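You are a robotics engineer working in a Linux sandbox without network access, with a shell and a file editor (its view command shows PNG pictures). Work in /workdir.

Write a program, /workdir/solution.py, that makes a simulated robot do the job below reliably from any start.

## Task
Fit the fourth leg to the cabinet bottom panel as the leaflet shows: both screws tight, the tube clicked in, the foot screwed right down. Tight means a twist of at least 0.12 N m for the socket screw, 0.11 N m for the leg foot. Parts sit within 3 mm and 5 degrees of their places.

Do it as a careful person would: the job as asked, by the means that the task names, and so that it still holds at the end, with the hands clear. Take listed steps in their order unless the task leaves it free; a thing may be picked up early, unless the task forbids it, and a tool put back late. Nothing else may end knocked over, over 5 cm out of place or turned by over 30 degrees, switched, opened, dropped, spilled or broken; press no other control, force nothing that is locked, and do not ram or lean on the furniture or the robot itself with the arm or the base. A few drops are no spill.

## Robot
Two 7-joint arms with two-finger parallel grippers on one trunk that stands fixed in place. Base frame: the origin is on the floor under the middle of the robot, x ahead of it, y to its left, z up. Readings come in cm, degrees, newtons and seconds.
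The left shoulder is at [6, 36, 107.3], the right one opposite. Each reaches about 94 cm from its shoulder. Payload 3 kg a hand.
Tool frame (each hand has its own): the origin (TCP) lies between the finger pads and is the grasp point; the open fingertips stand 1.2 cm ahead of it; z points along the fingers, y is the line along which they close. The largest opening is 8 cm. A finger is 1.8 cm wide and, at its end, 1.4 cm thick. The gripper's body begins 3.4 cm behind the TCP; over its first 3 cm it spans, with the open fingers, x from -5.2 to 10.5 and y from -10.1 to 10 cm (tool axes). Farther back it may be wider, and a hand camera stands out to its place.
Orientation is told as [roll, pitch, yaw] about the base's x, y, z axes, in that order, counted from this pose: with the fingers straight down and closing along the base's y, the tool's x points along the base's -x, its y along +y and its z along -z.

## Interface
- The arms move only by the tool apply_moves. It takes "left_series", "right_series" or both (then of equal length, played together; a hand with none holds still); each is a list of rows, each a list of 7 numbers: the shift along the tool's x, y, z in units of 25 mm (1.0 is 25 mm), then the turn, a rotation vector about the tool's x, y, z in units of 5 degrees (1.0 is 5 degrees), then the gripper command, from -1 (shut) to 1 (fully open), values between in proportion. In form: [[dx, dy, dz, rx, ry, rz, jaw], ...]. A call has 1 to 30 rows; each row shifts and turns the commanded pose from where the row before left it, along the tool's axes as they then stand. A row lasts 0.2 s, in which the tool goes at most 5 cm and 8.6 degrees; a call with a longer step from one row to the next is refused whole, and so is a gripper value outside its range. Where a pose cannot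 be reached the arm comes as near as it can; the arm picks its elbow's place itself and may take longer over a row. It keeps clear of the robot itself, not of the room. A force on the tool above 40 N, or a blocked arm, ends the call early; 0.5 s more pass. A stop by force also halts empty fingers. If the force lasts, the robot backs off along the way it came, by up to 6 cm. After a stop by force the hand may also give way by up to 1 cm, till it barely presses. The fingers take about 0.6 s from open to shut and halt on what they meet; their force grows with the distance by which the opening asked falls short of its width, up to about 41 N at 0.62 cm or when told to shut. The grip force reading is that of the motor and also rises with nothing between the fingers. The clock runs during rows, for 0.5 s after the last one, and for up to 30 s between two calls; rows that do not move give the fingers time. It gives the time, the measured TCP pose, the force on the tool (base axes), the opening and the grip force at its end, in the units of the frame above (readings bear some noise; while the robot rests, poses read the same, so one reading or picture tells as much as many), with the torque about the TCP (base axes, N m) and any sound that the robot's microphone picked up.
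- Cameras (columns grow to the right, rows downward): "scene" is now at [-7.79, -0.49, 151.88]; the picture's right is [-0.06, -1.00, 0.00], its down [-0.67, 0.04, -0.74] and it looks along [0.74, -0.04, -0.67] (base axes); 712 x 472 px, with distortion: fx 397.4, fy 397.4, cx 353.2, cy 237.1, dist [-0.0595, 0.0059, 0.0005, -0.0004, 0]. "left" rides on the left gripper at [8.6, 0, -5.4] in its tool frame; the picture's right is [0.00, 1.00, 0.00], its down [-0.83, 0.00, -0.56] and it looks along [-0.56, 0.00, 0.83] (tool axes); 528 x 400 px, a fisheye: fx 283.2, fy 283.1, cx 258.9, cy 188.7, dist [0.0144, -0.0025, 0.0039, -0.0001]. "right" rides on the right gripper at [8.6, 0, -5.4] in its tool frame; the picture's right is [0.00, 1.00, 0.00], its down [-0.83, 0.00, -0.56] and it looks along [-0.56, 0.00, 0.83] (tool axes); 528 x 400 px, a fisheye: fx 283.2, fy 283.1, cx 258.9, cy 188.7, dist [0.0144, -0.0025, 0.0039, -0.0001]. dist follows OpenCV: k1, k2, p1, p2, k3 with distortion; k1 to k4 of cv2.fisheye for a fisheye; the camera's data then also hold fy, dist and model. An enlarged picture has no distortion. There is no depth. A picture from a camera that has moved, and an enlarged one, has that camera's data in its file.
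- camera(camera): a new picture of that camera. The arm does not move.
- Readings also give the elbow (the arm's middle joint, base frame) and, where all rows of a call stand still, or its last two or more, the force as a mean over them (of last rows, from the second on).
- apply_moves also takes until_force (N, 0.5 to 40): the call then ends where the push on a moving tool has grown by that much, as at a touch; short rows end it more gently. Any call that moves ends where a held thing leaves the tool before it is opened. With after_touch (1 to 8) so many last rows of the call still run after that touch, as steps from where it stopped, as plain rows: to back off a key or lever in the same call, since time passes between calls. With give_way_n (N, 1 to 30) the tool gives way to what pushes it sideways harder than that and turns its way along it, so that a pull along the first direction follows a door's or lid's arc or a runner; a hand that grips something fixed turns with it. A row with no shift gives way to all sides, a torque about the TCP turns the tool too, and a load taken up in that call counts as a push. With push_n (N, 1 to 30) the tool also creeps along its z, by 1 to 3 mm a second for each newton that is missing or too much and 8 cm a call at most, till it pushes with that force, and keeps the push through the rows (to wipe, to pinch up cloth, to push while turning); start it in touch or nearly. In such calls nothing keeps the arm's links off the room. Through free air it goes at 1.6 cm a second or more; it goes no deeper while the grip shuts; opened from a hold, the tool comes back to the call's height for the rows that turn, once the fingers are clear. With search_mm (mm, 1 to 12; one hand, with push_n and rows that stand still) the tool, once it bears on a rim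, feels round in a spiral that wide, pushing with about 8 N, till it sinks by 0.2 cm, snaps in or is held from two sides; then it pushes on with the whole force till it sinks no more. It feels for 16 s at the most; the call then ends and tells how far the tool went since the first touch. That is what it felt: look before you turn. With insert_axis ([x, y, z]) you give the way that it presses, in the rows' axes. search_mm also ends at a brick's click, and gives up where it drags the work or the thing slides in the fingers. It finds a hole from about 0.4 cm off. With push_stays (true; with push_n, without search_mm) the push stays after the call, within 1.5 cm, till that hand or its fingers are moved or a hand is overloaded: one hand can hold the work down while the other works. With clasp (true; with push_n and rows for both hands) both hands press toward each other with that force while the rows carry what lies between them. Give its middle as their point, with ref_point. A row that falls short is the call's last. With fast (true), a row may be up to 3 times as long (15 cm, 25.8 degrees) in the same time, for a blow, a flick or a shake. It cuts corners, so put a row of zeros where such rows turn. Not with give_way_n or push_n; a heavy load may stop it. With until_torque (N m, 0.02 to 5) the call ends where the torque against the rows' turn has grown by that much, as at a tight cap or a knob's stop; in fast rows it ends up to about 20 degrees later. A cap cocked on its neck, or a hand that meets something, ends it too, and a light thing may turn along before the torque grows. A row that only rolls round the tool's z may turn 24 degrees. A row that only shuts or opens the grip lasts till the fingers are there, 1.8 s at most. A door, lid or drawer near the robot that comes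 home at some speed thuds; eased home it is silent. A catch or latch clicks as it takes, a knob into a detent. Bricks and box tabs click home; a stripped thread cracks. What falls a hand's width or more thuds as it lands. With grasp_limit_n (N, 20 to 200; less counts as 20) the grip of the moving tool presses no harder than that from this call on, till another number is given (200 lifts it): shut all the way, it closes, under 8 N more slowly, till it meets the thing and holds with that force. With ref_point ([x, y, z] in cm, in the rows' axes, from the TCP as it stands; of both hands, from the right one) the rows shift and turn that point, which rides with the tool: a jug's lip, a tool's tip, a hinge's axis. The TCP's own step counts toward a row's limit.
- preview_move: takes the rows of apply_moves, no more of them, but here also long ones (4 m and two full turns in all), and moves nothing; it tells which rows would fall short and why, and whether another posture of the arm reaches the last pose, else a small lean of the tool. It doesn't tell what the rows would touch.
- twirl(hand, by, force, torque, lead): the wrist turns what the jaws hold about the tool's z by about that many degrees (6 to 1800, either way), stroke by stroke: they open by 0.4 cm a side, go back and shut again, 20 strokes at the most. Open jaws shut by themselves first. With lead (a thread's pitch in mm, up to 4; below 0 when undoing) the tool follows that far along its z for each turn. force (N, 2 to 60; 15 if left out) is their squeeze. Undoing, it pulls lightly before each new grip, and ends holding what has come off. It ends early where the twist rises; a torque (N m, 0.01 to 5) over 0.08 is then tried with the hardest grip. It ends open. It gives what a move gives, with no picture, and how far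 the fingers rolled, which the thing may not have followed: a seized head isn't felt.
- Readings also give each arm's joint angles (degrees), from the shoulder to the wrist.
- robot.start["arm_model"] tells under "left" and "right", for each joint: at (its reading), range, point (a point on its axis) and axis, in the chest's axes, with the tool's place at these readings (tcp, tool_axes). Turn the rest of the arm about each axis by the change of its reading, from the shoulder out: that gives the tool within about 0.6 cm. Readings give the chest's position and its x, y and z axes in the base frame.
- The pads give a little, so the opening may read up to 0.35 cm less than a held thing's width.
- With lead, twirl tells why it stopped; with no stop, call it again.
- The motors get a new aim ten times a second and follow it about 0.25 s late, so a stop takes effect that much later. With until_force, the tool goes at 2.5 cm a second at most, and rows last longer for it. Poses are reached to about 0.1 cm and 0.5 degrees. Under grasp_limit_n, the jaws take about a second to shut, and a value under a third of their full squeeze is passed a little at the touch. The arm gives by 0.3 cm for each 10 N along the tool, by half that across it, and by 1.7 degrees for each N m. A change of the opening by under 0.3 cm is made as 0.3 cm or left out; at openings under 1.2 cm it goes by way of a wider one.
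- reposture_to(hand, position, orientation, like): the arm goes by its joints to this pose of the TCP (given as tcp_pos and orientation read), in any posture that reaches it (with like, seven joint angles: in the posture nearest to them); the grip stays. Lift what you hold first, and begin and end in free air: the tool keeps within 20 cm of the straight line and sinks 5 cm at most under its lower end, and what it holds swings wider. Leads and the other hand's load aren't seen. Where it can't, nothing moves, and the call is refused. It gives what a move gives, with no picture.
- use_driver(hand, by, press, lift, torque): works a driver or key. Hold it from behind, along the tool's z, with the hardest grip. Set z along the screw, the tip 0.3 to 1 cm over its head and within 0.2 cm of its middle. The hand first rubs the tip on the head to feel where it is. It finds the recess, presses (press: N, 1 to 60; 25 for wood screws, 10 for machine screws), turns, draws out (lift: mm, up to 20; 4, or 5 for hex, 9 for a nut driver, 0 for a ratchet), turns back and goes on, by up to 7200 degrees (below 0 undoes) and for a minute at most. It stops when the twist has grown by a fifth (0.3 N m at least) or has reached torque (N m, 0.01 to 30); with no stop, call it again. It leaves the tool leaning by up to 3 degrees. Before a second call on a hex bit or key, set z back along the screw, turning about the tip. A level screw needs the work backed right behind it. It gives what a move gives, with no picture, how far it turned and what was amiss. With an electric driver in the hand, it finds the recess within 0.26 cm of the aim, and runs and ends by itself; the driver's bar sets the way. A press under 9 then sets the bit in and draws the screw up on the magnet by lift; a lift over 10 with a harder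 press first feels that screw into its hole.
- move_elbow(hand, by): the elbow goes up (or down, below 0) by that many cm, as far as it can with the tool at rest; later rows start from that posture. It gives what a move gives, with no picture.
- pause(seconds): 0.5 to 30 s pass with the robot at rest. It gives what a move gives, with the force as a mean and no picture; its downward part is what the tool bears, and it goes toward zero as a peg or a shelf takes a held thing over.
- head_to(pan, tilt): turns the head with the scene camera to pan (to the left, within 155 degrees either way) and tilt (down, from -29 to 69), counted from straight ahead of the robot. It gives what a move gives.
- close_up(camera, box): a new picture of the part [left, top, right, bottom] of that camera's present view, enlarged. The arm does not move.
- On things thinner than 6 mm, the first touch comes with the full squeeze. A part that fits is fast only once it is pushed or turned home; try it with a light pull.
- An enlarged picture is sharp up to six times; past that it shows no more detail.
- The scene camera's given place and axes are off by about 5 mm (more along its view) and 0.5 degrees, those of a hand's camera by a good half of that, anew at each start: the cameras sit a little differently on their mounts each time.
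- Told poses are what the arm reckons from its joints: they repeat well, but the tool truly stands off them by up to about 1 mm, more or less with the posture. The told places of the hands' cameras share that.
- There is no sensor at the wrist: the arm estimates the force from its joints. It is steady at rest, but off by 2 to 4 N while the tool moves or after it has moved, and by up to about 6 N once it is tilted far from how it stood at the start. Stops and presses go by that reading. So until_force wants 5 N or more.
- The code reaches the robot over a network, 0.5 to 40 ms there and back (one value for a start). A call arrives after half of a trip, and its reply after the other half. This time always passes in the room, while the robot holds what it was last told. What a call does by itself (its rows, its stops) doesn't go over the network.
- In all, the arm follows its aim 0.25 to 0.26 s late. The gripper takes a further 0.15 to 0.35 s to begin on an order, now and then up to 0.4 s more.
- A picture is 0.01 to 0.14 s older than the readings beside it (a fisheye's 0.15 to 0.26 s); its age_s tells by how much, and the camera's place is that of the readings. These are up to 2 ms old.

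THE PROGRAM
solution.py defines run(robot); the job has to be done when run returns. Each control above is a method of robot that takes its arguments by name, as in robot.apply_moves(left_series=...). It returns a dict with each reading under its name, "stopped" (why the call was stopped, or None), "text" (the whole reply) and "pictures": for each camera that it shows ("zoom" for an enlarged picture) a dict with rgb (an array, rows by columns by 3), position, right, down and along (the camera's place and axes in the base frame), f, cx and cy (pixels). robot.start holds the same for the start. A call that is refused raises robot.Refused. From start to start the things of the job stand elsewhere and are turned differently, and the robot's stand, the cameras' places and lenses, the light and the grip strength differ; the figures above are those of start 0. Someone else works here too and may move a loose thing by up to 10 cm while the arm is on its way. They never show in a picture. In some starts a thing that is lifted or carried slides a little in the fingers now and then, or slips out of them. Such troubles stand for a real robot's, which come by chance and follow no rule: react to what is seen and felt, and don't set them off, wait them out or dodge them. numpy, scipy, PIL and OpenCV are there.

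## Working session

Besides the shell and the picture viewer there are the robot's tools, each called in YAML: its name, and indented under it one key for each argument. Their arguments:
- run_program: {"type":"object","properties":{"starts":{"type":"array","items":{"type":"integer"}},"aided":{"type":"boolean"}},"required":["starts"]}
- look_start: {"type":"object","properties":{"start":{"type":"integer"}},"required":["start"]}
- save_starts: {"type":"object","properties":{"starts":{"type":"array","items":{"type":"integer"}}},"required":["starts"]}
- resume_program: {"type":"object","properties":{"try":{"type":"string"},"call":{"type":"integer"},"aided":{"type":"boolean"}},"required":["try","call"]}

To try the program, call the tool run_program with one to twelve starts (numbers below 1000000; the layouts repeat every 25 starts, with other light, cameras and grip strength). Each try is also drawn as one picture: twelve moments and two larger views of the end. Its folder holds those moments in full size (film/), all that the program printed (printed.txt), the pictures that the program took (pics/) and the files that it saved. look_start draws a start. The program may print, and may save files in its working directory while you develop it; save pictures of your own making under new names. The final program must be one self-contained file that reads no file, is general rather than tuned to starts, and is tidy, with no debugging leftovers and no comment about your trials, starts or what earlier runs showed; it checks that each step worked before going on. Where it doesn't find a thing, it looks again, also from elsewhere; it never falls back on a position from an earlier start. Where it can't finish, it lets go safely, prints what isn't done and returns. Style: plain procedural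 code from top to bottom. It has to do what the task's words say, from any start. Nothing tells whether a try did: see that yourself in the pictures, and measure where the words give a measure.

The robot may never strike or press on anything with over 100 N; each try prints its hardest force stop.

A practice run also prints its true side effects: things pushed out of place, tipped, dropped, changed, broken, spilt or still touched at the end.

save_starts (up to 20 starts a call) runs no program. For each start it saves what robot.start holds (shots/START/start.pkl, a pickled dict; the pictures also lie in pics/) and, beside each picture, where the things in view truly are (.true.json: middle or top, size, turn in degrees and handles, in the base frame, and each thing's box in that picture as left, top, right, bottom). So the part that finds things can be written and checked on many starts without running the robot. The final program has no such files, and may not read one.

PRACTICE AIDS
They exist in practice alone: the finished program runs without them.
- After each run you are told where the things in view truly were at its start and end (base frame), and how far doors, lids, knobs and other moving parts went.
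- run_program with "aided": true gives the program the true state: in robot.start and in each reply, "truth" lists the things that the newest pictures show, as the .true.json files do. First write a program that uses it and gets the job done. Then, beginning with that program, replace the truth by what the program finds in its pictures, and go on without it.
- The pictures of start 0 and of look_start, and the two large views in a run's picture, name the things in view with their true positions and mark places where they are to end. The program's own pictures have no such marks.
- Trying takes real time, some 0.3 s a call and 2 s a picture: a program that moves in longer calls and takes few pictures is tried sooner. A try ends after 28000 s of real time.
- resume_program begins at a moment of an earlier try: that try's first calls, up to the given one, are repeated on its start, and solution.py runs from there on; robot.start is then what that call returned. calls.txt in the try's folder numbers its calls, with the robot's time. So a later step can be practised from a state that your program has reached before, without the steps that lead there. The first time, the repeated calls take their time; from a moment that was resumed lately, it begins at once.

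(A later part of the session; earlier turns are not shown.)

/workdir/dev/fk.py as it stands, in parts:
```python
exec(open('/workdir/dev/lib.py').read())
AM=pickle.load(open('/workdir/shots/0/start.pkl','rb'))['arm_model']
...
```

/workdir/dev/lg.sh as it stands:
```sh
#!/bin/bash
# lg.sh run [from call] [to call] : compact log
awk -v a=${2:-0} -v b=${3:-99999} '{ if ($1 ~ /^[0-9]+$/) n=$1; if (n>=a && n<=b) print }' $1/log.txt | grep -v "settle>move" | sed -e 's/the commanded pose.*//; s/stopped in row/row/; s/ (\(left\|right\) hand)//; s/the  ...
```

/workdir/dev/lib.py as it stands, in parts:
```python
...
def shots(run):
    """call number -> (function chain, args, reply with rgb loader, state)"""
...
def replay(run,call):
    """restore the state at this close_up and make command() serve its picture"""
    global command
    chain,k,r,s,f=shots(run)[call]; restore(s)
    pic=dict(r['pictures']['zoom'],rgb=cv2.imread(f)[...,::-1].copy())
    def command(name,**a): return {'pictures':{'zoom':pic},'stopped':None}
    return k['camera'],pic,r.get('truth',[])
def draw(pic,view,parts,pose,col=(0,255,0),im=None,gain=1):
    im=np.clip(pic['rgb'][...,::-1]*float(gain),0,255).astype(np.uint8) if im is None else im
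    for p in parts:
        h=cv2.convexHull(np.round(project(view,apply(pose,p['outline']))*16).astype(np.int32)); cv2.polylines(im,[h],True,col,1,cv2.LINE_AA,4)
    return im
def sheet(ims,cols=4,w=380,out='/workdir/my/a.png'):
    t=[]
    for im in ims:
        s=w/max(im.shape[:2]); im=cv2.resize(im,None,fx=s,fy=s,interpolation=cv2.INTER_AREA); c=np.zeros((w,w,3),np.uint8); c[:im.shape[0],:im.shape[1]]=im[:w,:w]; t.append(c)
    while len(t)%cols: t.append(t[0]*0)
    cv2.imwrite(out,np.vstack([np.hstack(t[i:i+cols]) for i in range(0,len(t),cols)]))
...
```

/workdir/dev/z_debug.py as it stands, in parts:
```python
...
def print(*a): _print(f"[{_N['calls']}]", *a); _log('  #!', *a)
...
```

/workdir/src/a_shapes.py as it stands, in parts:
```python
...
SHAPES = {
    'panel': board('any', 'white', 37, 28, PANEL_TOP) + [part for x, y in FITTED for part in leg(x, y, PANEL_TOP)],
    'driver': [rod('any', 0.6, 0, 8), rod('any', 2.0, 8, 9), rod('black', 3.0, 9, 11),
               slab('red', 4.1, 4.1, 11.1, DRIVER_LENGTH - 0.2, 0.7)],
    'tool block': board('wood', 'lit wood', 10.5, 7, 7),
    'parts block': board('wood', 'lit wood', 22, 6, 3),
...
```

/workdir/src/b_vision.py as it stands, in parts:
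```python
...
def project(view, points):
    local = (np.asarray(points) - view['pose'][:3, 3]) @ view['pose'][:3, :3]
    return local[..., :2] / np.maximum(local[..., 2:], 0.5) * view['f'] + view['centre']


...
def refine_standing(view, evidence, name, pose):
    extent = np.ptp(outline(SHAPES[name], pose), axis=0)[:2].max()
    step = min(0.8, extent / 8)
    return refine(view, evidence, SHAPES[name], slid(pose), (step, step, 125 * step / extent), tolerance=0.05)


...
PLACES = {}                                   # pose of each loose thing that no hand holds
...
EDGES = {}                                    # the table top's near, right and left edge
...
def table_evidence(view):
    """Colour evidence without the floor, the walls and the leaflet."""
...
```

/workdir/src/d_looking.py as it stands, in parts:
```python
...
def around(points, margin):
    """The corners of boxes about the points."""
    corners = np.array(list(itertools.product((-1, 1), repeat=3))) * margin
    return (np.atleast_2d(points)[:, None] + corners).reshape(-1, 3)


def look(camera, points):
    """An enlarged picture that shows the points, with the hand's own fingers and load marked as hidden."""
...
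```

run_program:
  starts: [223,224,225,226,227,228,229,230,231,232,233,234]
  aided: true

```text
start 223: the program ran to its end; ended at 630 s after 380 calls; force stops 0; side effects: none; picture: runs/068_start223/film.png
truly, at the start (base frame, cm): cabinet bottom panel middle [82.0, 18.2, 80.1], turned -85.0 degrees; leg socket middle [69.0, -16.0, 77.8], turned -90.0 degrees; socket screw middle [76.8, -7.4, 77.2], turned 107.0 degrees; socket screw middle [78.3, -12.2, 77.2], turned 107.0 degrees; leg tube middle [78.9, -24.5, 75.7], turned -146.0 degrees; leg foot middle [60.7, -30.3, 76.0], turned -143.0 degrees; cross screwdriver middle [60.1, 28.7, 75.5], turned -95.0 degrees; leg parts block middle [69.0, -22.0, 75.5], turned -90.0 degrees; electric cross screwdriver middle [89.4, -19.0, 89.9], turned -90.0 degrees; way bar (green end pushed in: it drives in; red: o middle [88.9, -19.0, 84.8], slid to 0.5 (shut -0.5, open 0.5); screw block middle [77.5, -9.8, 75.5], turned -73.0 degrees; electric cross screwdriver shaft middle [89.5, -19.0, 79.5], turned to 0.0 degrees (shut 0.0, open 360.0)
truly, at the end (base frame, cm): cabinet bottom panel middle [82.0, 18.2, 80.1], turned -85.0 degrees; leg socket middle [74.1, 5.5, 76.7], turned -86.0 degrees; socket screw middle [74.3, 2.2, 75.7], turned 155.0 degrees; socket screw middle [73.8, 8.8, 75.7], turned 153.0 degrees; leg tube middle [74.1, 5.5, 80.2], turned -86.0 degrees; leg foot middle [74.1, 5.5, 84.2], turned -153.0 degrees; cross screwdriver middle [60.1, 28.7, 75.5], turned -95.0 degrees
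truly, parts that move: way bar (green end pushed in: it drives in; red: o slides from -5 (shut) to 5 (open) mm: 5 at the start, 5 to 5 on the way, 5 at the end; electric cross screwdriver shaft turns from 0 (shut) to 360 (open) degrees: 0 at the start, -5141.3 to 0 on the way, -5141.3 at the end
[380] The leg is fitted.

start 224: the program ran to its end; ended at 766 s after 463 calls; force stops 1, the hardest at 40 N; side effects: none; picture: runs/068_start224/film.png
truly, at the start (base frame, cm): cabinet bottom panel middle [83.5, 20.2, 80.1], turned -80.0 degrees; leg socket middle [64.4, -14.2, 77.8], turned -76.0 degrees; socket screw middle [76.8, -5.5, 77.2], turned 79.0 degrees; socket screw middle [75.9, -10.4, 77.2], turned 79.0 degrees; leg tube middle [88.8, -33.0, 75.7], turned -37.0 degrees; leg foot middle [65.2, -34.4, 76.0], turned -151.0 degrees; cross screwdriver middle [59.4, 29.7, 75.5], turned -94.0 degrees; leg parts block middle [65.9, -20.0, 75.5], turned -76.0 degrees; electric cross screwdriver middle [89.4, -19.0, 89.9], turned -90.0 degrees; way bar (green end pushed in: it drives in; red: o middle [88.9, -19.0, 84.8], slid to 0.5 (shut -0.5, open 0.5); screw block middle [76.3, -8.0, 75.5], turned -101.0 degrees; electric cross screwdriver shaft middle [89.5, -19.0, 79.5], turned to 0.0 degrees (shut 0.0, open 360.0)
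truly, at the end (base frame, cm): cabinet bottom panel middle [83.1, 20.4, 80.1], turned -80.0 degrees; leg socket middle [76.4, 7.0, 76.7], turned -80.0 degrees; socket screw middle [76.9, 3.8, 75.7], turned 155.0 degrees; socket screw middle [75.8, 10.3, 75.7], turned 175.0 degrees; leg tube middle [76.4, 7.0, 80.2], turned -164.0 degrees; leg foot middle [76.4, 7.0, 84.2], turned -173.0 degrees; cross screwdriver middle [59.4, 29.7, 75.5], turned -94.0 degrees
truly, parts that move: way bar (green end pushed in: it drives in; red: o slides from -5 (shut) to 5 (open) mm: 5 at the start, 5 to 5 on the way, 5 at the end; electric cross screwdriver shaft turns from 0 (shut) to 360 (open) degrees: 0 at the start, -5210.9 to 0 on the way, -5210.9 at the end
[217] Trouble: the first screw was not driven home: the force on the tool passed its limit at 40 N (the readings are from after the stop); the commanded pose is now the measured one
[361] Trouble: the foot slipped out of the right hand
[463] The leg is fitted.

start 225: the program ran to its end; ended at 665 s after 641 calls; force stops 0; side effects: none; picture: runs/068_start225/film.png
truly, at the start (base frame, cm): cabinet bottom panel middle [84.4, 20.9, 80.1], turned -82.0 degrees; leg socket middle [64.5, -19.5, 77.8], turned -91.0 degrees; socket screw middle [73.1, -15.9, 77.2], turned 121.0 degrees; socket screw middle [75.7, -20.2, 77.2], turned 121.0 degrees; leg tube middle [88.7, -39.9, 75.7], turned 27.0 degrees; leg foot middle [64.4, -39.0, 75.9], turned -167.0 degrees; leg parts block middle [64.5, -25.5, 75.5], turned -91.0 degrees; screw block middle [74.4, -18.1, 75.5], turned -59.0 degrees; electric cross screwdriver middle [89.4, -24.0, 89.9], turned -90.0 degrees; way bar (green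 end pushed in: it drives in; red: o middle [88.9, -24.0, 84.8], slid to 0.5 (shut -0.5, open 0.5); cross screwdriver middle [63.6, 10.7, 75.5], turned -87.0 degrees; electric cross screwdriver shaft middle [89.5, -24.0, 79.5], turned to 0.0 degrees (shut 0.0, open 360.0); tool block middle [89.5, -24.0, 77.5], turned -90.0 degrees
truly, at the end (base frame, cm): cabinet bottom panel middle [84.3, 21.5, 80.1], turned -81.0 degrees; leg socket middle [77.3, 8.3, 76.7], turned -81.0 degrees; socket screw middle [76.7, 11.6, 76.9], turned 127.0 degrees; socket screw middle [68.3, -47.6, 75.0], turned -139.0 degrees; leg tube middle [88.7, -39.9, 75.7], turned 27.0 degrees; leg foot middle [64.4, -39.0, 75.9], turned -167.0 degrees
truly, parts that move: way bar (green end pushed in: it drives in; red: o slides from -5 (shut) to 5 (open) mm: 5 at the start, 5 to 5 on the way, 5 at the end; electric cross screwdriver shaft turns from 0 (shut) to 360 (open) degrees: 0 at the start, 0 to 0 on the way, 0 at the end
[85] Trouble: the screw block slipped out of the right hand
[325] Trouble: the right hand finds no place to go to
[326] Trouble: the right hand cannot take the screw to its place
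[327] Trouble: the right hand cannot take the screw to its place
[402] Trouble: a screw is not to be found
[474] Trouble: a screw is not to be found
[538] Trouble: a screw is not to be found
[610] Trouble: a screw is not to be found
[641] Not done: stand the screws in their holes; drive the screws; click the tube in; stand the foot on its thread; screw the foot down

start 226: the program ran to its end; ended at 776 s after 456 calls; force stops 0; side effects: none; picture: runs/068_start226/film.png
truly, at the start (base frame, cm): cabinet bottom panel middle [80.4, 17.1, 80.1], turned -91.0 degrees; leg socket middle [66.2, -14.6, 77.8], turned -95.0 degrees; socket screw middle [78.2, -15.9, 77.2], turned 65.0 degrees; socket screw middle [76.2, -20.5, 77.2], turned 65.0 degrees; leg tube middle [90.0, -36.8, 75.7], turned 115.0 degrees; leg foot middle [75.0, -36.9, 76.0], turned -101.0 degrees; cross screwdriver middle [59.3, 25.7, 75.5], turned -85.0 degrees
truly, at the end (base frame, cm): cabinet bottom panel middle [80.0, 17.1, 80.1], turned -92.0 degrees; leg socket middle [70.5, 5.5, 76.7], turned -92.0 degrees; socket screw middle [70.4, 2.2, 75.7], turned -167.0 degrees; socket screw middle [70.7, 8.8, 75.7], turned 148.0 degrees; leg tube middle [70.5, 5.5, 80.2], turned -92.0 degrees; leg foot middle [70.5, 5.5, 84.2], turned -129.0 degrees; cross screwdriver middle [59.3, 25.7, 75.5], turned -85.0 degrees
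truly, parts that move: way bar (green end pushed in: it drives in; red: o slides from -5 (shut) to 5 (open) mm: 5 at the start, 5 to 5 on the way, 5 at the end; electric cross screwdriver shaft turns from 0 (shut) to 360 (open) degrees: 0 at the start, -5414.7 to 0 on the way, -5414.7 at the end
[287] Trouble: the tube slipped out of the right hand
[288] Trouble: stopped in row 1 (right hand): the held thing left the tool; the commanded pose is now the measured one
[371] Trouble: the foot slipped out of the left hand
[372] Trouble: stopped in row 1 (left hand): the held thing left the tool; the commanded pose is now the measured one
[456] The leg is fitted.

start 227: the program ran to its end; ended at 795 s after 470 calls; force stops 0; side effects: none; picture: runs/068_start227/film.png
truly, at the start (base frame, cm): cabinet bottom panel middle [84.5, 25.3, 80.1], turned 92.0 degrees; leg socket middle [70.3, -23.0, 77.8], turned -91.0 degrees; socket screw middle [70.2, -6.0, 77.2], turned 75.0 degrees; socket screw middle [68.9, -10.9, 77.2], turned 75.0 degrees; leg tube middle [79.8, -19.9, 75.7], turned -36.0 degrees; leg foot middle [61.9, -32.6, 76.0], turned -15.0 degrees; cross screwdriver middle [63.5, 11.4, 75.5], turned -99.0 degrees; leg parts block middle [70.2, -29.0, 75.5], turned -91.0 degrees; screw block middle [69.5, -8.5, 75.5], turned -105.0 degrees; electric cross screwdriver middle [89.4, -24.0, 89.9], turned -90.0 degrees; way bar (green end pushed in: it drives in; red: o middle [88.9, -24.0, 84.8], slid to 0.5 (shut -0.5, open 0.5)
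truly, at the end (base frame, cm): cabinet bottom panel middle [84.1, 25.8, 80.1], turned 90.0 degrees; leg socket middle [93.0, 37.9, 76.7], turned -89.0 degrees; socket screw middle [93.0, 41.2, 75.7], turned 132.0 degrees; socket screw middle [93.0, 34.6, 75.7], turned 150.0 degrees; leg tube middle [93.0, 37.9, 80.2], turned -132.0 degrees; leg foot middle [93.0, 37.9, 84.2], turned -21.0 degrees
truly, parts that move: way bar (green end pushed in: it drives in; red: o slides from -5 (shut) to 5 (open) mm: 5 at the start, 5 to 5 on the way, 5 at the end; electric cross screwdriver shaft turns from 0 (shut) to 360 (open) degrees: 0 at the start, -4872.5 to 0 on the way, -4872.5 at the end
[21] Trouble: the screwdriver slipped out of the left hand
[286] Trouble: the tube slipped out of the right hand
[440] Trouble: the screwdriver slipped out of the right hand
[448] Trouble: no hand can move the screwdriver
[470] The leg is fitted.

start 228: the program ran to its end; ended at 608 s after 373 calls; force stops 0; side effects: none; picture: runs/068_start228/film.png
truly, at the start (base frame, cm): cabinet bottom panel middle [84.3, 28.1, 80.1], turned -79.0 degrees; leg socket middle [68.2, -6.1, 77.8], turned -88.0 degrees; socket screw middle [78.6, 2.3, 77.2], turned 81.0 degrees; socket screw middle [77.8, -2.6, 77.2], turned 81.0 degrees; leg tube middle [76.7, -30.9, 75.7], turned 144.0 degrees; leg foot middle [59.1, -22.8, 76.0], turned -114.0 degrees; cross screwdriver middle [61.1, 25.4, 75.5], turned -99.0 degrees; leg parts block middle [68.4, -12.1, 75.5], turned -88.0 degrees; electric cross screwdriver middle [89.4, -14.0, 89.9], turned -90.0 degrees; screw block middle [78.2, -0.2, 75.5], turned -99.0 degrees
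truly, at the end (base frame, cm): cabinet bottom panel middle [84.2, 28.2, 80.1], turned -80.0 degrees; leg socket middle [77.5, 14.7, 76.7], turned -80.0 degrees; socket screw middle [78.2, 11.5, 75.7], turned 142.0 degrees; socket screw middle [77.0, 18.0, 75.7], turned 161.0 degrees; leg tube middle [77.5, 14.7, 80.2], turned 59.0 degrees; leg foot middle [77.5, 14.7, 84.2], turned -160.0 degrees
truly, parts that move: way bar (green end pushed in: it drives in; red: o slides from -5 (shut) to 5 (open) mm: 5 at the start, 5 to 5 on the way, 5 at the end; electric cross screwdriver shaft turns from 0 (shut) to 360 (open) degrees: 0 at the start, -4839.4 to 0 on the way, -4839.4 at the end
[255] Trouble: the tube has been moved
[373] The leg is fitted.

start 229: the program ran to its end; ended at 707 s after 444 calls; force stops 0; side effects: none; picture: runs/068_start229/film.png
truly, at the start (base frame, cm): cabinet bottom panel middle [84.6, 28.5, 80.1], turned -83.0 degrees; leg socket middle [68.3, -10.3, 77.8], turned -89.0 degrees; socket screw middle [77.4, -0.2, 77.2], turned 87.0 degrees; socket screw middle [77.2, -5.2, 77.2], turned 87.0 degrees; leg tube middle [85.7, -25.8, 75.7], turned -127.0 degrees; leg foot middle [59.5, -24.4, 76.0], turned -19.0 degrees; leg parts block middle [68.4, -16.3, 75.5], turned -89.0 degrees; electric cross screwdriver middle [89.4, -14.0, 89.9], turned -90.0 degrees; cross screwdriver middle [62.1, 17.7, 75.5], turned -84.0 degrees; way bar (green end pushed in: it drives in; red: o middle [88.9, -14.0, 84.8], slid to 0.5 (shut -0.5, open 0.5); screw block middle [77.3, -2.7, 75.5], turned -93.0 degrees; electric cross screwdriver shaft middle [89.5, -14.0, 79.5], turned to 0.0 degrees (shut 0.0, open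 360.0); tool block middle [89.5, -14.0, 77.5], turned -90.0 degrees
truly, at the end (base frame, cm): cabinet bottom panel middle [84.6, 28.5, 80.1], turned -83.0 degrees; leg socket middle [77.2, 15.5, 76.7], turned -83.0 degrees; socket screw middle [77.6, 12.2, 75.7], turned 156.0 degrees; socket screw middle [76.8, 18.7, 75.7], turned 172.0 degrees; leg tube middle [68.3, 55.4, 77.7], turned -2.0 degrees; leg foot middle [59.5, -24.4, 76.0], turned -19.0 degrees
truly, parts that move: way bar (green end pushed in: it drives in; red: o slides from -5 (shut) to 5 (open) mm: 5 at the start, 5 to 5 on the way, 5 at the end; electric cross screwdriver shaft turns from 0 (shut) to 360 (open) degrees: 0 at the start, -5197 to 0 on the way, -5197 at the end
[269] Trouble: the tube slipped out of the right hand
[333] Trouble: the tube did not click in
[380] Trouble: the tube did not click in
[399] Trouble: no hand can move the tube
[414] Trouble: no hand can move the tube
[428] Trouble: no hand can move the tube
[442] Trouble: no hand can move the tube
[444] Not done: click the tube in; stand the foot on its thread; screw the foot down

start 230: the program ran to its end; ended at 642 s after 386 calls; force stops 0; side effects: none; picture: runs/068_start230/film.png
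truly, at the start (base frame, cm): cabinet bottom panel middle [83.3, 30.8, 80.1], turned -93.0 degrees; leg socket middle [68.1, -6.0, 77.8], turned -98.0 degrees; socket screw middle [76.9, -5.0, 77.2], turned 116.0 degrees; socket screw middle [79.0, -9.5, 77.2], turned 116.0 degrees; leg tube middle [80.1, -23.1, 75.7], turned 156.0 degrees; leg foot middle [67.6, -26.8, 76.0], turned 48.0 degrees; electric cross screwdriver middle [89.4, -14.0, 89.9], turned -90.0 degrees; leg parts block middle [67.3, -11.9, 75.5], turned -98.0 degrees; way bar (green end pushed in: it drives in; red: o middle [88.9, -14.0, 84.8], slid to 0.5 (shut -0.5, open 0.5); screw block middle [78.0, -7.2, 75.5], turned -64.0 degrees; cross screwdriver middle [62.7, 31.4, 75.5], turned -95.0 degrees; tool block middle [89.5, -14.0, 77.5], turned -90.0 degrees
truly, at the end (base frame, cm): cabinet bottom panel middle [83.3, 30.9, 80.1], turned -93.0 degrees; leg socket middle [73.8, 19.3, 76.7], turned -93.0 degrees; leg tube middle [73.8, 19.3, 80.2], turned -116.0 degrees; leg foot middle [73.8, 19.3, 84.2], turned 15.0 degrees; cross screwdriver middle [62.7, 31.4, 75.5], turned -95.0 degrees
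truly, parts that move: way bar (green end pushed in: it drives in; red: o slides from -5 (shut) to 5 (open) mm: 5 at the start, 5 to 5 on the way, 5 at the end; electric cross screwdriver shaft turns from 0 (shut) to 360 (open) degrees: 0 at the start, -4925 to 0 on the way, -4925 at the end
[386] The leg is fitted.

start 231: the program ran to its end; ended at 613 s after 372 calls; force stops 0; side effects: none; picture: runs/068_start231/film.png
truly, at the start (base frame, cm): cabinet bottom panel middle [82.6, 27.8, 80.1], turned -93.0 degrees; leg socket middle [67.7, -5.8, 77.8], turned -86.0 degrees; socket screw middle [78.1, 0.7, 77.2], turned 78.0 degrees; socket screw middle [77.1, -4.2, 77.2], turned 78.0 degrees; leg tube middle [81.3, -19.5, 75.7], turned -110.0 degrees; leg foot middle [60.0, -18.1, 76.0], turned -94.0 degrees; leg parts block middle [68.1, -11.8, 75.5], turned -86.0 degrees; cross screwdriver middle [60.8, 42.8, 75.5], turned -101.0 degrees; electric cross screwdriver middle [89.4, -9.0, 89.9], turned -90.0 degrees; way bar (green end pushed in: it drives in; red: o middle [88.9, -9.0, 84.8], slid to 0.5 (shut -0.5, open 0.5); screw block middle [77.6, -1.7, 75.5], turned -102.0 degrees; electric cross screwdriver shaft middle [89.5, -9.0, 79.5], turned to 0.0 degrees (shut 0.0, open 360.0); tool block middle [89.5, -9.0, 77.5], turned -90.0 degrees
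truly, at the end (base frame, cm): cabinet bottom panel middle [82.7, 27.8, 80.1], turned -92.0 degrees; leg socket middle [73.2, 16.2, 76.7], turned -93.0 degrees; socket screw middle [73.1, 12.9, 75.7], turned 147.0 degrees; socket screw middle [73.4, 19.5, 75.7], turned 117.0 degrees; leg tube middle [73.2, 16.2, 80.2], turned -78.0 degrees; leg foot middle [73.2, 16.2, 84.2], turned -74.0 degrees; cross screwdriver middle [60.8, 42.8, 75.5], turned -101.0 degrees
truly, parts that move: way bar (green end pushed in: it drives in; red: o slides from -5 (shut) to 5 (open) mm: 5 at the start, 5 to 5 on the way, 5 at the end; electric cross screwdriver shaft turns from 0 (shut) to 360 (open) degrees: 0 at the start, -5159 to 0 on the way, -5159 at the end
[257] Trouble: the tube slipped out of the right hand
[372] The leg is fitted.

start 232: the program ran to its end; ended at 675 s after 395 calls; force stops 0; side effects: none; picture: runs/068_start232/film.png
truly, at the start (base frame, cm): cabinet bottom panel middle [83.2, 34.4, 80.1], turned -94.0 degrees; leg socket middle [64.3, 2.2, 77.8], turned -75.0 degrees; socket screw middle [78.8, 2.1, 77.2], turned 66.0 degrees; leg tube middle [80.6, -8.2, 75.7], turned -63.0 degrees; leg foot middle [65.7, -18.0, 75.8], turned 180.0 degrees; leg parts block middle [65.8, -3.6, 75.5], turned -75.0 degrees; electric cross screwdriver middle [89.4, -4.0, 89.9], turned -90.0 degrees; way bar (green end pushed in: it drives in; red: o middle [88.9, -4.0, 84.8], slid to 0.5 (shut -0.5, open 0.5); cross screwdriver middle [62.2, 43.6, 75.5], turned -81.0 degrees; screw block middle [79.8, 4.4, 75.5], turned -114.0 degrees; electric cross screwdriver shaft middle [89.5, -4.0, 79.5], turned to 0.0 degrees (shut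 0.0, open 360.0); tool block middle [89.5, -4.0, 77.5], turned -90.0 degrees
truly, at the end (base frame, cm): cabinet bottom panel middle [83.1, 34.4, 80.1], turned -94.0 degrees; leg socket middle [73.3, 23.1, 76.7], turned 86.0 degrees; leg tube middle [73.3, 23.1, 80.2], turned -37.0 degrees; leg foot middle [73.3, 23.1, 84.2], turned -158.0 degrees; cross screwdriver middle [62.2, 43.6, 75.5], turned -81.0 degrees
truly, parts that move: way bar (green end pushed in: it drives in; red: o slides from -5 (shut) to 5 (open) mm: 5 at the start, 5 to 5 on the way, 5 at the end; electric cross screwdriver shaft turns from 0 (shut) to 360 (open) degrees: 0 at the start, -5200.2 to 0 on the way, -5200.2 at the end
[395] The leg is fitted.

start 233: the program ran to its end; ended at 694 s after 398 calls; force stops 0; side effects: none; picture: runs/068_start233/film.png
truly, at the start (base frame, cm): cabinet bottom panel middle [85.6, 28.6, 80.1], turned -86.0 degrees; leg socket middle [62.5, -2.7, 77.8], turned -73.0 degrees; socket screw middle [80.0, -3.5, 77.2], turned 94.0 degrees; socket screw middle [80.3, -8.5, 77.2], turned 94.0 degrees; leg tube middle [81.1, -19.2, 75.7], turned -68.0 degrees; leg foot middle [61.6, -26.0, 76.0], turned -26.0 degrees; leg parts block middle [64.2, -8.5, 75.5], turned -73.0 degrees; electric cross screwdriver middle [89.4, -14.0, 89.9], turned -90.0 degrees; way bar (green end pushed in: it drives in; red: o middle [88.9, -14.0, 84.8], slid to 0.5 (shut -0.5, open 0.5); screw block middle [80.2, -6.0, 75.5], turned -86.0 degrees; cross screwdriver middle [64.3, 36.6, 75.5], turned -76.0 degrees; electric cross screwdriver shaft middle [89.5, -14.0, 79.5], turned to 0.0 degrees (shut 0.0, open 360.0); tool block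 middle [89.5, -14.0, 77.5], turned -90.0 degrees
truly, at the end (base frame, cm): cabinet bottom panel middle [85.6, 28.6, 80.1], turned -86.0 degrees; leg socket middle [77.4, 15.9, 76.7], turned 94.0 degrees; leg tube middle [77.4, 15.9, 80.2], turned -51.0 degrees; leg foot middle [77.4, 15.9, 84.2], turned -3.0 degrees; cross screwdriver middle [64.3, 36.6, 75.5], turned -76.0 degrees
truly, parts that move: way bar (green end pushed in: it drives in; red: o slides from -5 (shut) to 5 (open) mm: 5 at the start, 5 to 5 on the way, 5 at the end; electric cross screwdriver shaft turns from 0 (shut) to 360 (open) degrees: 0 at the start, -5209.9 to 0 on the way, -5209.9 at the end
[398] The leg is fitted.

start 234: the program ran to its end; ended at 119 s after 93 calls; force stops 0; side effects: none; picture: runs/068_start234/film.png
truly, at the start (base frame, cm): cabinet bottom panel middle [82.6, 17.6, 80.1], turned 82.0 degrees; leg socket middle [72.5, -11.8, 77.8], turned -100.0 degrees; leg tube middle [77.9, -22.0, 75.7], turned -53.0 degrees; leg foot middle [60.4, -17.6, 76.0], turned 50.0 degrees; cross screwdriver middle [60.9, 28.4, 75.5], turned -98.0 degrees; leg parts block middle [71.4, -17.7, 75.5], turned -100.0 degrees; electric cross screwdriver middle [89.4, -14.0, 89.9], turned -90.0 degrees; way bar (green end pushed in: it drives in; red: o middle [88.9, -14.0, 84.8], slid to 0.5 (shut -0.5, open 0.5); screw block middle [80.9, -9.9, 75.5], turned -93.0 degrees; electric cross screwdriver shaft middle [89.5, -14.0, 79.5], turned to 0.0 degrees (shut 0.0, open 360.0); tool block middle [89.5, -14.0, 77.5], turned -90.0 degrees
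truly, at the end (base frame, cm): cabinet bottom panel middle [82.6, 17.6, 80.1], turned 82.0 degrees; leg socket middle [72.5, -11.8, 77.8], turned -100.0 degrees; leg tube middle [77.9, -22.0, 75.7], turned -53.0 degrees; leg foot middle [60.4, -17.6, 76.0], turned 50.0 degrees; cross screwdriver middle [62.1, 60.8, 75.5], turned -100.0 degrees
truly, parts that move: way bar (green end pushed in: it drives in; red: o slides from -5 (shut) to 5 (open) mm: 5 at the start, 5 to 5 on the way, 5 at the end; electric cross screwdriver shaft turns from 0 (shut) to 360 (open) degrees: 0 at the start, 0 to 0 on the way, 0 at the end
[32] Trouble: the left hand did not get hold of the panel
[43] Trouble: the left hand did not get hold of the panel
[52] Trouble: the left hand did not get hold of the panel
[62] Trouble: the left hand did not get hold of the panel
[66] Trouble: the screwdriver has been moved
[75] Trouble: the screwdriver has been moved
[83] Trouble: the screwdriver has been moved
[91] Trouble: the screwdriver has been moved
[93] Not done: bring the panel within reach; measure the seat; seat the socket; stand the screws in their holes; drive the screws; click the tube in; stand the foot on its thread; screw the foot down; put the screwdriver back
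```

```bash
cd /workdir; W=170 dev/lg.sh runs/068_start234 0 95 | grep -v "outline share\|look close_up" | head -120
```

```text
1 t1 start head_to
2 t1 start camera
#STEP find the things call 2
4 t4 survey>park>travel L [ 40.07 54.91 104.01] [0 0 0] F[ 0 -1 0] w7.99 j[-18 -9 57 -21]
6 t6 survey>park>travel R [ 39.9 -54.97 103.94] [0 0 0] F[1 2 0] w7.99 j[-19 -10 57 -22]
9 t13 align_head_camera>go_to_any>travel L [85.74 28.85 92.36] [ 0 -30 0] F[ 0 -1 2] w7.99 j[-7 3 20 4]
 # seat [93.91 28.64 75.9 ] 81.81
#STEP bring the panel within reach call 11
13 t21 lift>take>travel L [62.08 33.55 85.59] [ 0 4 -97] F[-2 0 1] w5.6 j[ 16 -19 35 -80]
 # seen screwdriver err [ 0.33 -0.55 -0.46] tilt 85.7/0 yaw -0.1
17 t24 lift>take>travel L [61.92 32.6 85.53] [ 0 4 -98] F[-2 0 2] w5.6 j[ 16 -19 35 -80]
20 t27 take>grip>move L [61.97 33.31 75.59] [ 0 4 -98] F[-3 0 2] w5.6 j[ 10 -26 24 -75]
21 t29 take>grip>set_opening L [61.97 33.32 75.6 ] [ 0 4 -98] F[-2 0 2] w3.28 j[ 10 -26 24 -75]
22 t30 take>lift_off>move L [61.95 33.31 79.54] [ 0 4 -98] F[ 0 -2 0] w3.28 j[ 13 -24 28 -77]
24 t32 set_down>go_over>travel L [62.98 65.74 77.76] [ 0 4 -97] F[-1 -1 2] w3.28 j[ 11 -20 32 -110]
25 t34 carry>set_down>move L [62.91 65.79 75.6 ] [ 0 4 -97] F[-1 1 2] w3.28 j[ 10 -21 30 -109] |stopped: row 8: TOUCH; 
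26 t35 set_down>release>set_opening L [62.9 65.79 75.59] [ 0 4 -97] F[-1 1 2] w5.56 j[ 10 -21 30 -109]
27 t37 set_down>release>move L [62.81 65.24 81.52] [ 0 4 -97] F[ 0 0 -1] w5.56 j[ 12 -19 35 -110]
29 t39 drag>take>travel L [76.69 31.15 95.56] [ 0 0 -98] F[-2 -1 0] w7.36 j[ 21 -15 61 -86]
31 t42 take>grip>move L [76.62 31.06 87.38] [ 0 0 -98] F[ 0 -2 1] w7.36 j[ 20 -17 53 -85] |stopped: row 5: TOUCH; 
32 t43 take>grip>move L [76.6 31.17 90.57] [ 0 0 -98] F[ 1 -1 2] w7.36 j[ 20 -16 55 -86]
 #! Trouble: the left hand did not get hold of the panel
33 t44 recover>move L [76.53 31.21 95.53] [ 0 0 -98] F[-1 -1 0] w7.36 j[ 21 -14 60 -87]
35 t47 survey>park>travel L [ 39.94 54.78 103.93] [ 1 0 -98] F[ 0 -1 0] w7.36 j[ 8 5 56 -131]
38 t52 drag>take>travel L [76.55 31.32 95.23] [ 0 0 -98] F[-1 1 3] w7.36 j[ 22 -16 61 -86]
42 t57 take>grip>move L [76.61 31.06 87.38] [ 0 0 -98] F[ 0 -1 3] w7.36 j[ 20 -17 53 -84] |stopped: row 6: TOUCH; 
43 t58 take>grip>move L [76.61 31.08 90.56] [ 0 0 -98] F[ 0 -1 2] w7.36 j[ 21 -16 56 -85]
 #! Trouble: the left hand did not get hold of the panel
44 t60 recover>move L [76.58 31.11 95.51] [ 0 0 -98] F[-1 -1 -1] w7.36 j[ 22 -15 61 -86]
46 t63 survey>park>travel L [ 40. 55. 104.01] [ 0 0 -98] F[-2 -2 2] w7.36 j[ 8 4 56 -131]
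49 t67 drag>take>travel L [76.7 30.96 95.6 ] [ 0 0 -98] F[ 1 -2 0] w7.36 j[ 23 -16 61 -85]
51 t69 take>grip>move L [76.6 31.09 87.38] [ 0 0 -98] F[ 0 -2 2] w7.36 j[ 21 -18 53 -84] |stopped: row 6: TOUCH; 
52 t70 take>grip>move L [76.58 31.07 90.58] [ 0 0 -98] F[1 0 0] w7.36 j[ 22 -17 56 -85]
 #! Trouble: the left hand did not get hold of the panel
53 t72 recover>move L [76.53 31.06 95.52] [ 0 0 -98] F[ 0 -1 -1] w7.36 j[ 23 -15 60 -86]
55 t75 survey>park>travel L [ 39.98 54.92 103.85] [ 0 0 -98] F[ 0 -1 1] w7.36 j[ 9 5 56 -131]
58 t79 drag>take>travel L [76.72 31.09 95.55] [ 0 0 -98] F[-1 0 1] w7.36 j[ 24 -16 61 -86]
61 t83 take>grip>move L [76.57 31.02 87.36] [ 0 0 -98] F[-1 0 1] w7.36 j[ 22 -18 53 -84] |stopped: row 6: TOUCH; 
62 t84 take>grip>move L [76.67 31. 90.58] [ 0 0 -98] F[ 0 -1 2] w7.36 j[ 22 -17 55 -84]
 #! Trouble: the left hand did not get hold of the panel
#STEP put the screw block back call 62
#STEP put the driver back call 62
#STEP put the parts block back call 62
#STEP put the panel back call 62
#STEP put the screwdriver back call 62
64 t87 lift>take>travel L [63.63 67.94 85.77] [ 0 -4 -104] F[-1 -1 0] w5.56 j[ 19 -12 49 -126]
 # seen screwdriver err [ 0.16 -0.59 -0.46] tilt 85.7/0 yaw 0.1
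 #! Trouble: the screwdriver has been moved
67 t90 recover>move L [63.58 67.96 90.81] [ 0 -4 -103] F[ 0 -2 0] w5.56 j[ 20 -10 54 -127]
69 t92 survey>park>travel L [ 39.93 55.06 103.93] [ 0 0 -104] F[1 0 2] w5.56 j[ 21 12 56 -142]
70 t94 survey>park>reposture reposture_to L [ 40.05 55.04 104.04] [ 0 0 -104] F[-1 -1 2] w5.56 j[ -24 -13 57 -122]
 # after screwdriver err [ 2.64 11.66 -0.46] tilt 85.7/0 yaw -3.9 [([62.1, 60.8, 75.5], 0)]
73 t98 lift>take>travel L [63.34 67.95 85.58] [ 0 -4 -104] F[1 0 0] w5.56 j[ -22 22 50 -147]
 # seen screwdriver err [ 0.16 -0.63 -0.46] tilt 85.7/0 yaw 0.1
 #! Trouble: the screwdriver has been moved
76 t102 recover>move L [63.41 67.93 90.54] [ 0 -4 -104] F[0 0 2] w5.56 j[ -24 19 55 -145]
78 t104 survey>park>travel L [ 40.08 55.04 103.84] [ 0 0 -104] F[ 0 -2 -1] w5.56 j[ -25 -14 57 -122]
 # after screwdriver err [ 2.64 11.62 -0.46] tilt 85.7/0 yaw -4.3 [([62.1, 60.8, 75.5], 0)]
81 t108 lift>take>travel L [63.44 67.75 85.6 ] [ 0 -5 -104] F[1 0 2] w5.56 j[ -23 23 52 -148]
 # seen screwdriver err [ 0.15 -0.57 -0.46] tilt 85.7/0 yaw 0.1
 #! Trouble: the screwdriver has been moved
84 t110 recover>move L [63.5 67.69 90.6 ] [ 0 -5 -104] F[-2 0 -1] w5.56 j[ -26 21 56 -146]
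86 t113 survey>park>travel L [ 39.99 55.13 103.91] [ 0 0 -104] F[-1 0 0] w5.56 j[ -26 -14 57 -122]
 # after screwdriver err [ 2.54 11.69 -0.46] tilt 85.7/0 yaw -3.4 [([62.1, 60.8, 75.5], 0)]
89 t116 lift>take>travel L [63.58 67.91 85.66] [ 0 -4 -103] F[-1 -1 2] w5.56 j[ -25 25 51 -148]
 # seen screwdriver err [ 0.19 -0.59 -0.46] tilt 85.7/0 yaw 0.2
 #! Trouble: the screwdriver has been moved
93 t119 park>travel L [ 40.03 55.1 104.13] [ 0 0 -103] F[ 1 -1 2] w5.56 j[ -28 -16 58 -120]
 #! Not done: bring the panel within reach; measure the seat; seat the socket; stand the screws in their holes; drive the screws; click the tube in; stand the foot on its
```

View /workdir/runs/068_start234/film.png

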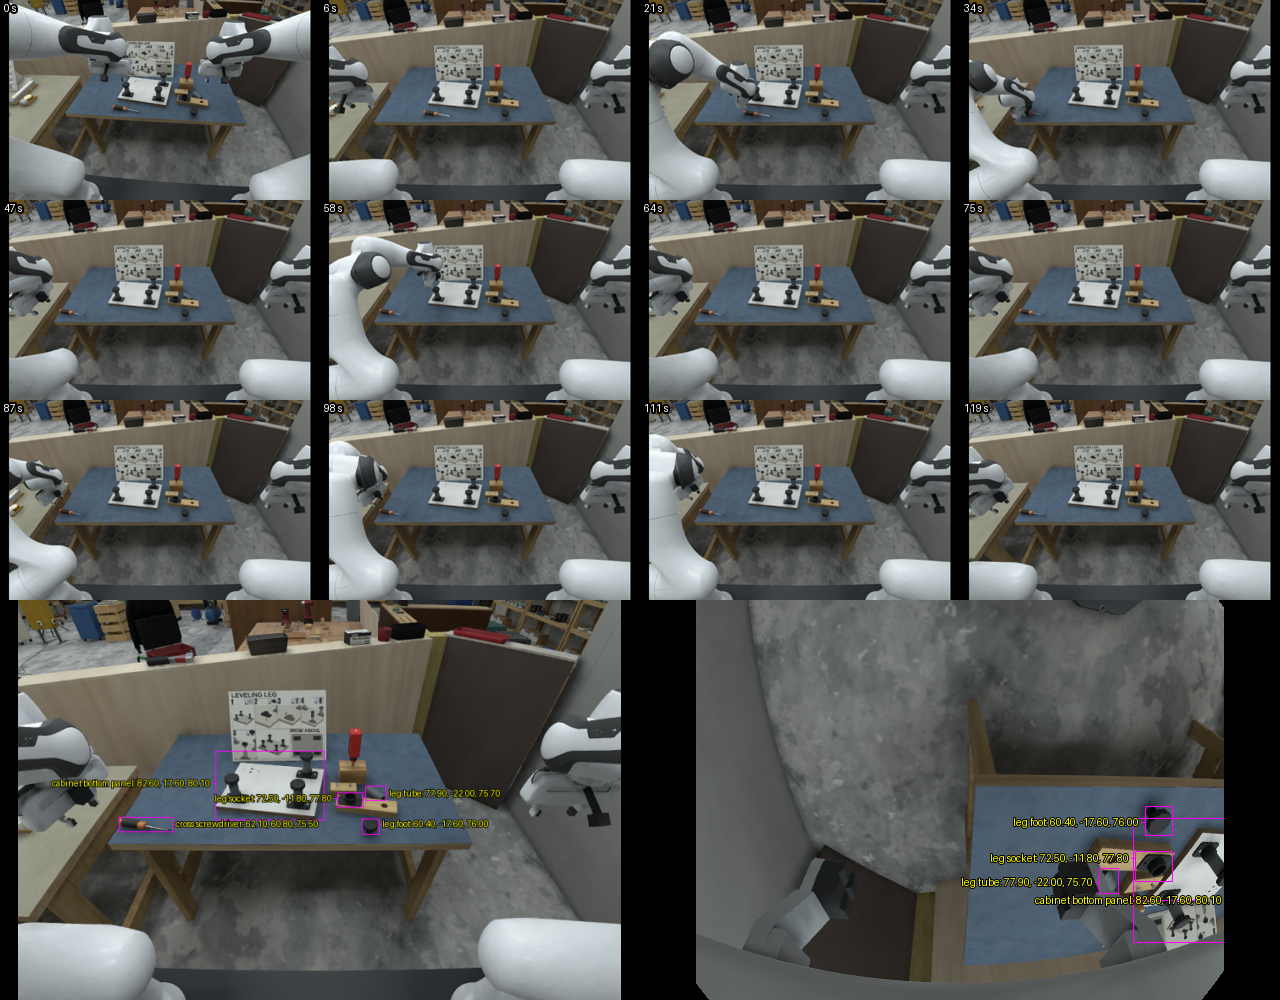

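```bash
cd /workdir; cat > /tmp/t5.py <<'E'
exec(open('/workdir/dev/lib.py').read())
S=shots('068/234'); print([(c,S[c][0]) for c in S][:8])
call=[c for c in S if 33<c<40][0]
cam,pic,truth=replay('068/234',call)
view=look(cam,around(np.array([70,0,74.]),3)); ev=table_evidence(view)
print(EDGES, PLACES['screwdriver'][:3,3])
pose,share=refine_standing(view,ev,'screwdriver',PLACES['screwdriver']); print(share,pose[:3,3])
im=draw(pic,view,SHAPES['screwdriver'],PLACES['screwdriver'],(0,255,0),gain=1.3)
im=draw(pic,view,SHAPES['screwdriver'],pose,(0,0,255),im)
p=project(view,PLACES['screwdriver'][:3,3]).astype(int); print(p,im.shape)
crop=lambda a:a[max(p[1]-60,0):p[1]+60,max(p[0]-60,0):p[0]+140]
g=lambda k:cv2.cvtColor(((ev[k]+1)*127).astype(np.uint8),cv2.COLOR_GRAY2BGR)
sheet([im]+[cv2.resize(crop(a),None,fx=4,fy=4) for a in (im,g('orange'),g('black'))],2,700)
E
python3 /tmp/t5.py
```

```text
[(7, 'find_things>survey>look'), (11, 'find_things>align_head_camera>sight_holes>look'), (15, 'bring_panel>carry>lift>take>sight>look'), (36, 'recover>survey>look'), (47, 'recover>survey>look'), (56, 'recover>survey>look'), (66, 'put_back>carry>lift>take>sight>look'), (71, 'recover>survey>look')]
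{'near': np.float64(56.21623567388893), 'right': np.float64(-53.221027206678116), 'left': np.float64(72.18020518620337)} [62.82 65.78 75.45]
0.642213493153519 [63.54 67.82 75.45]
[ 72 310] (475, 712, 3)
```

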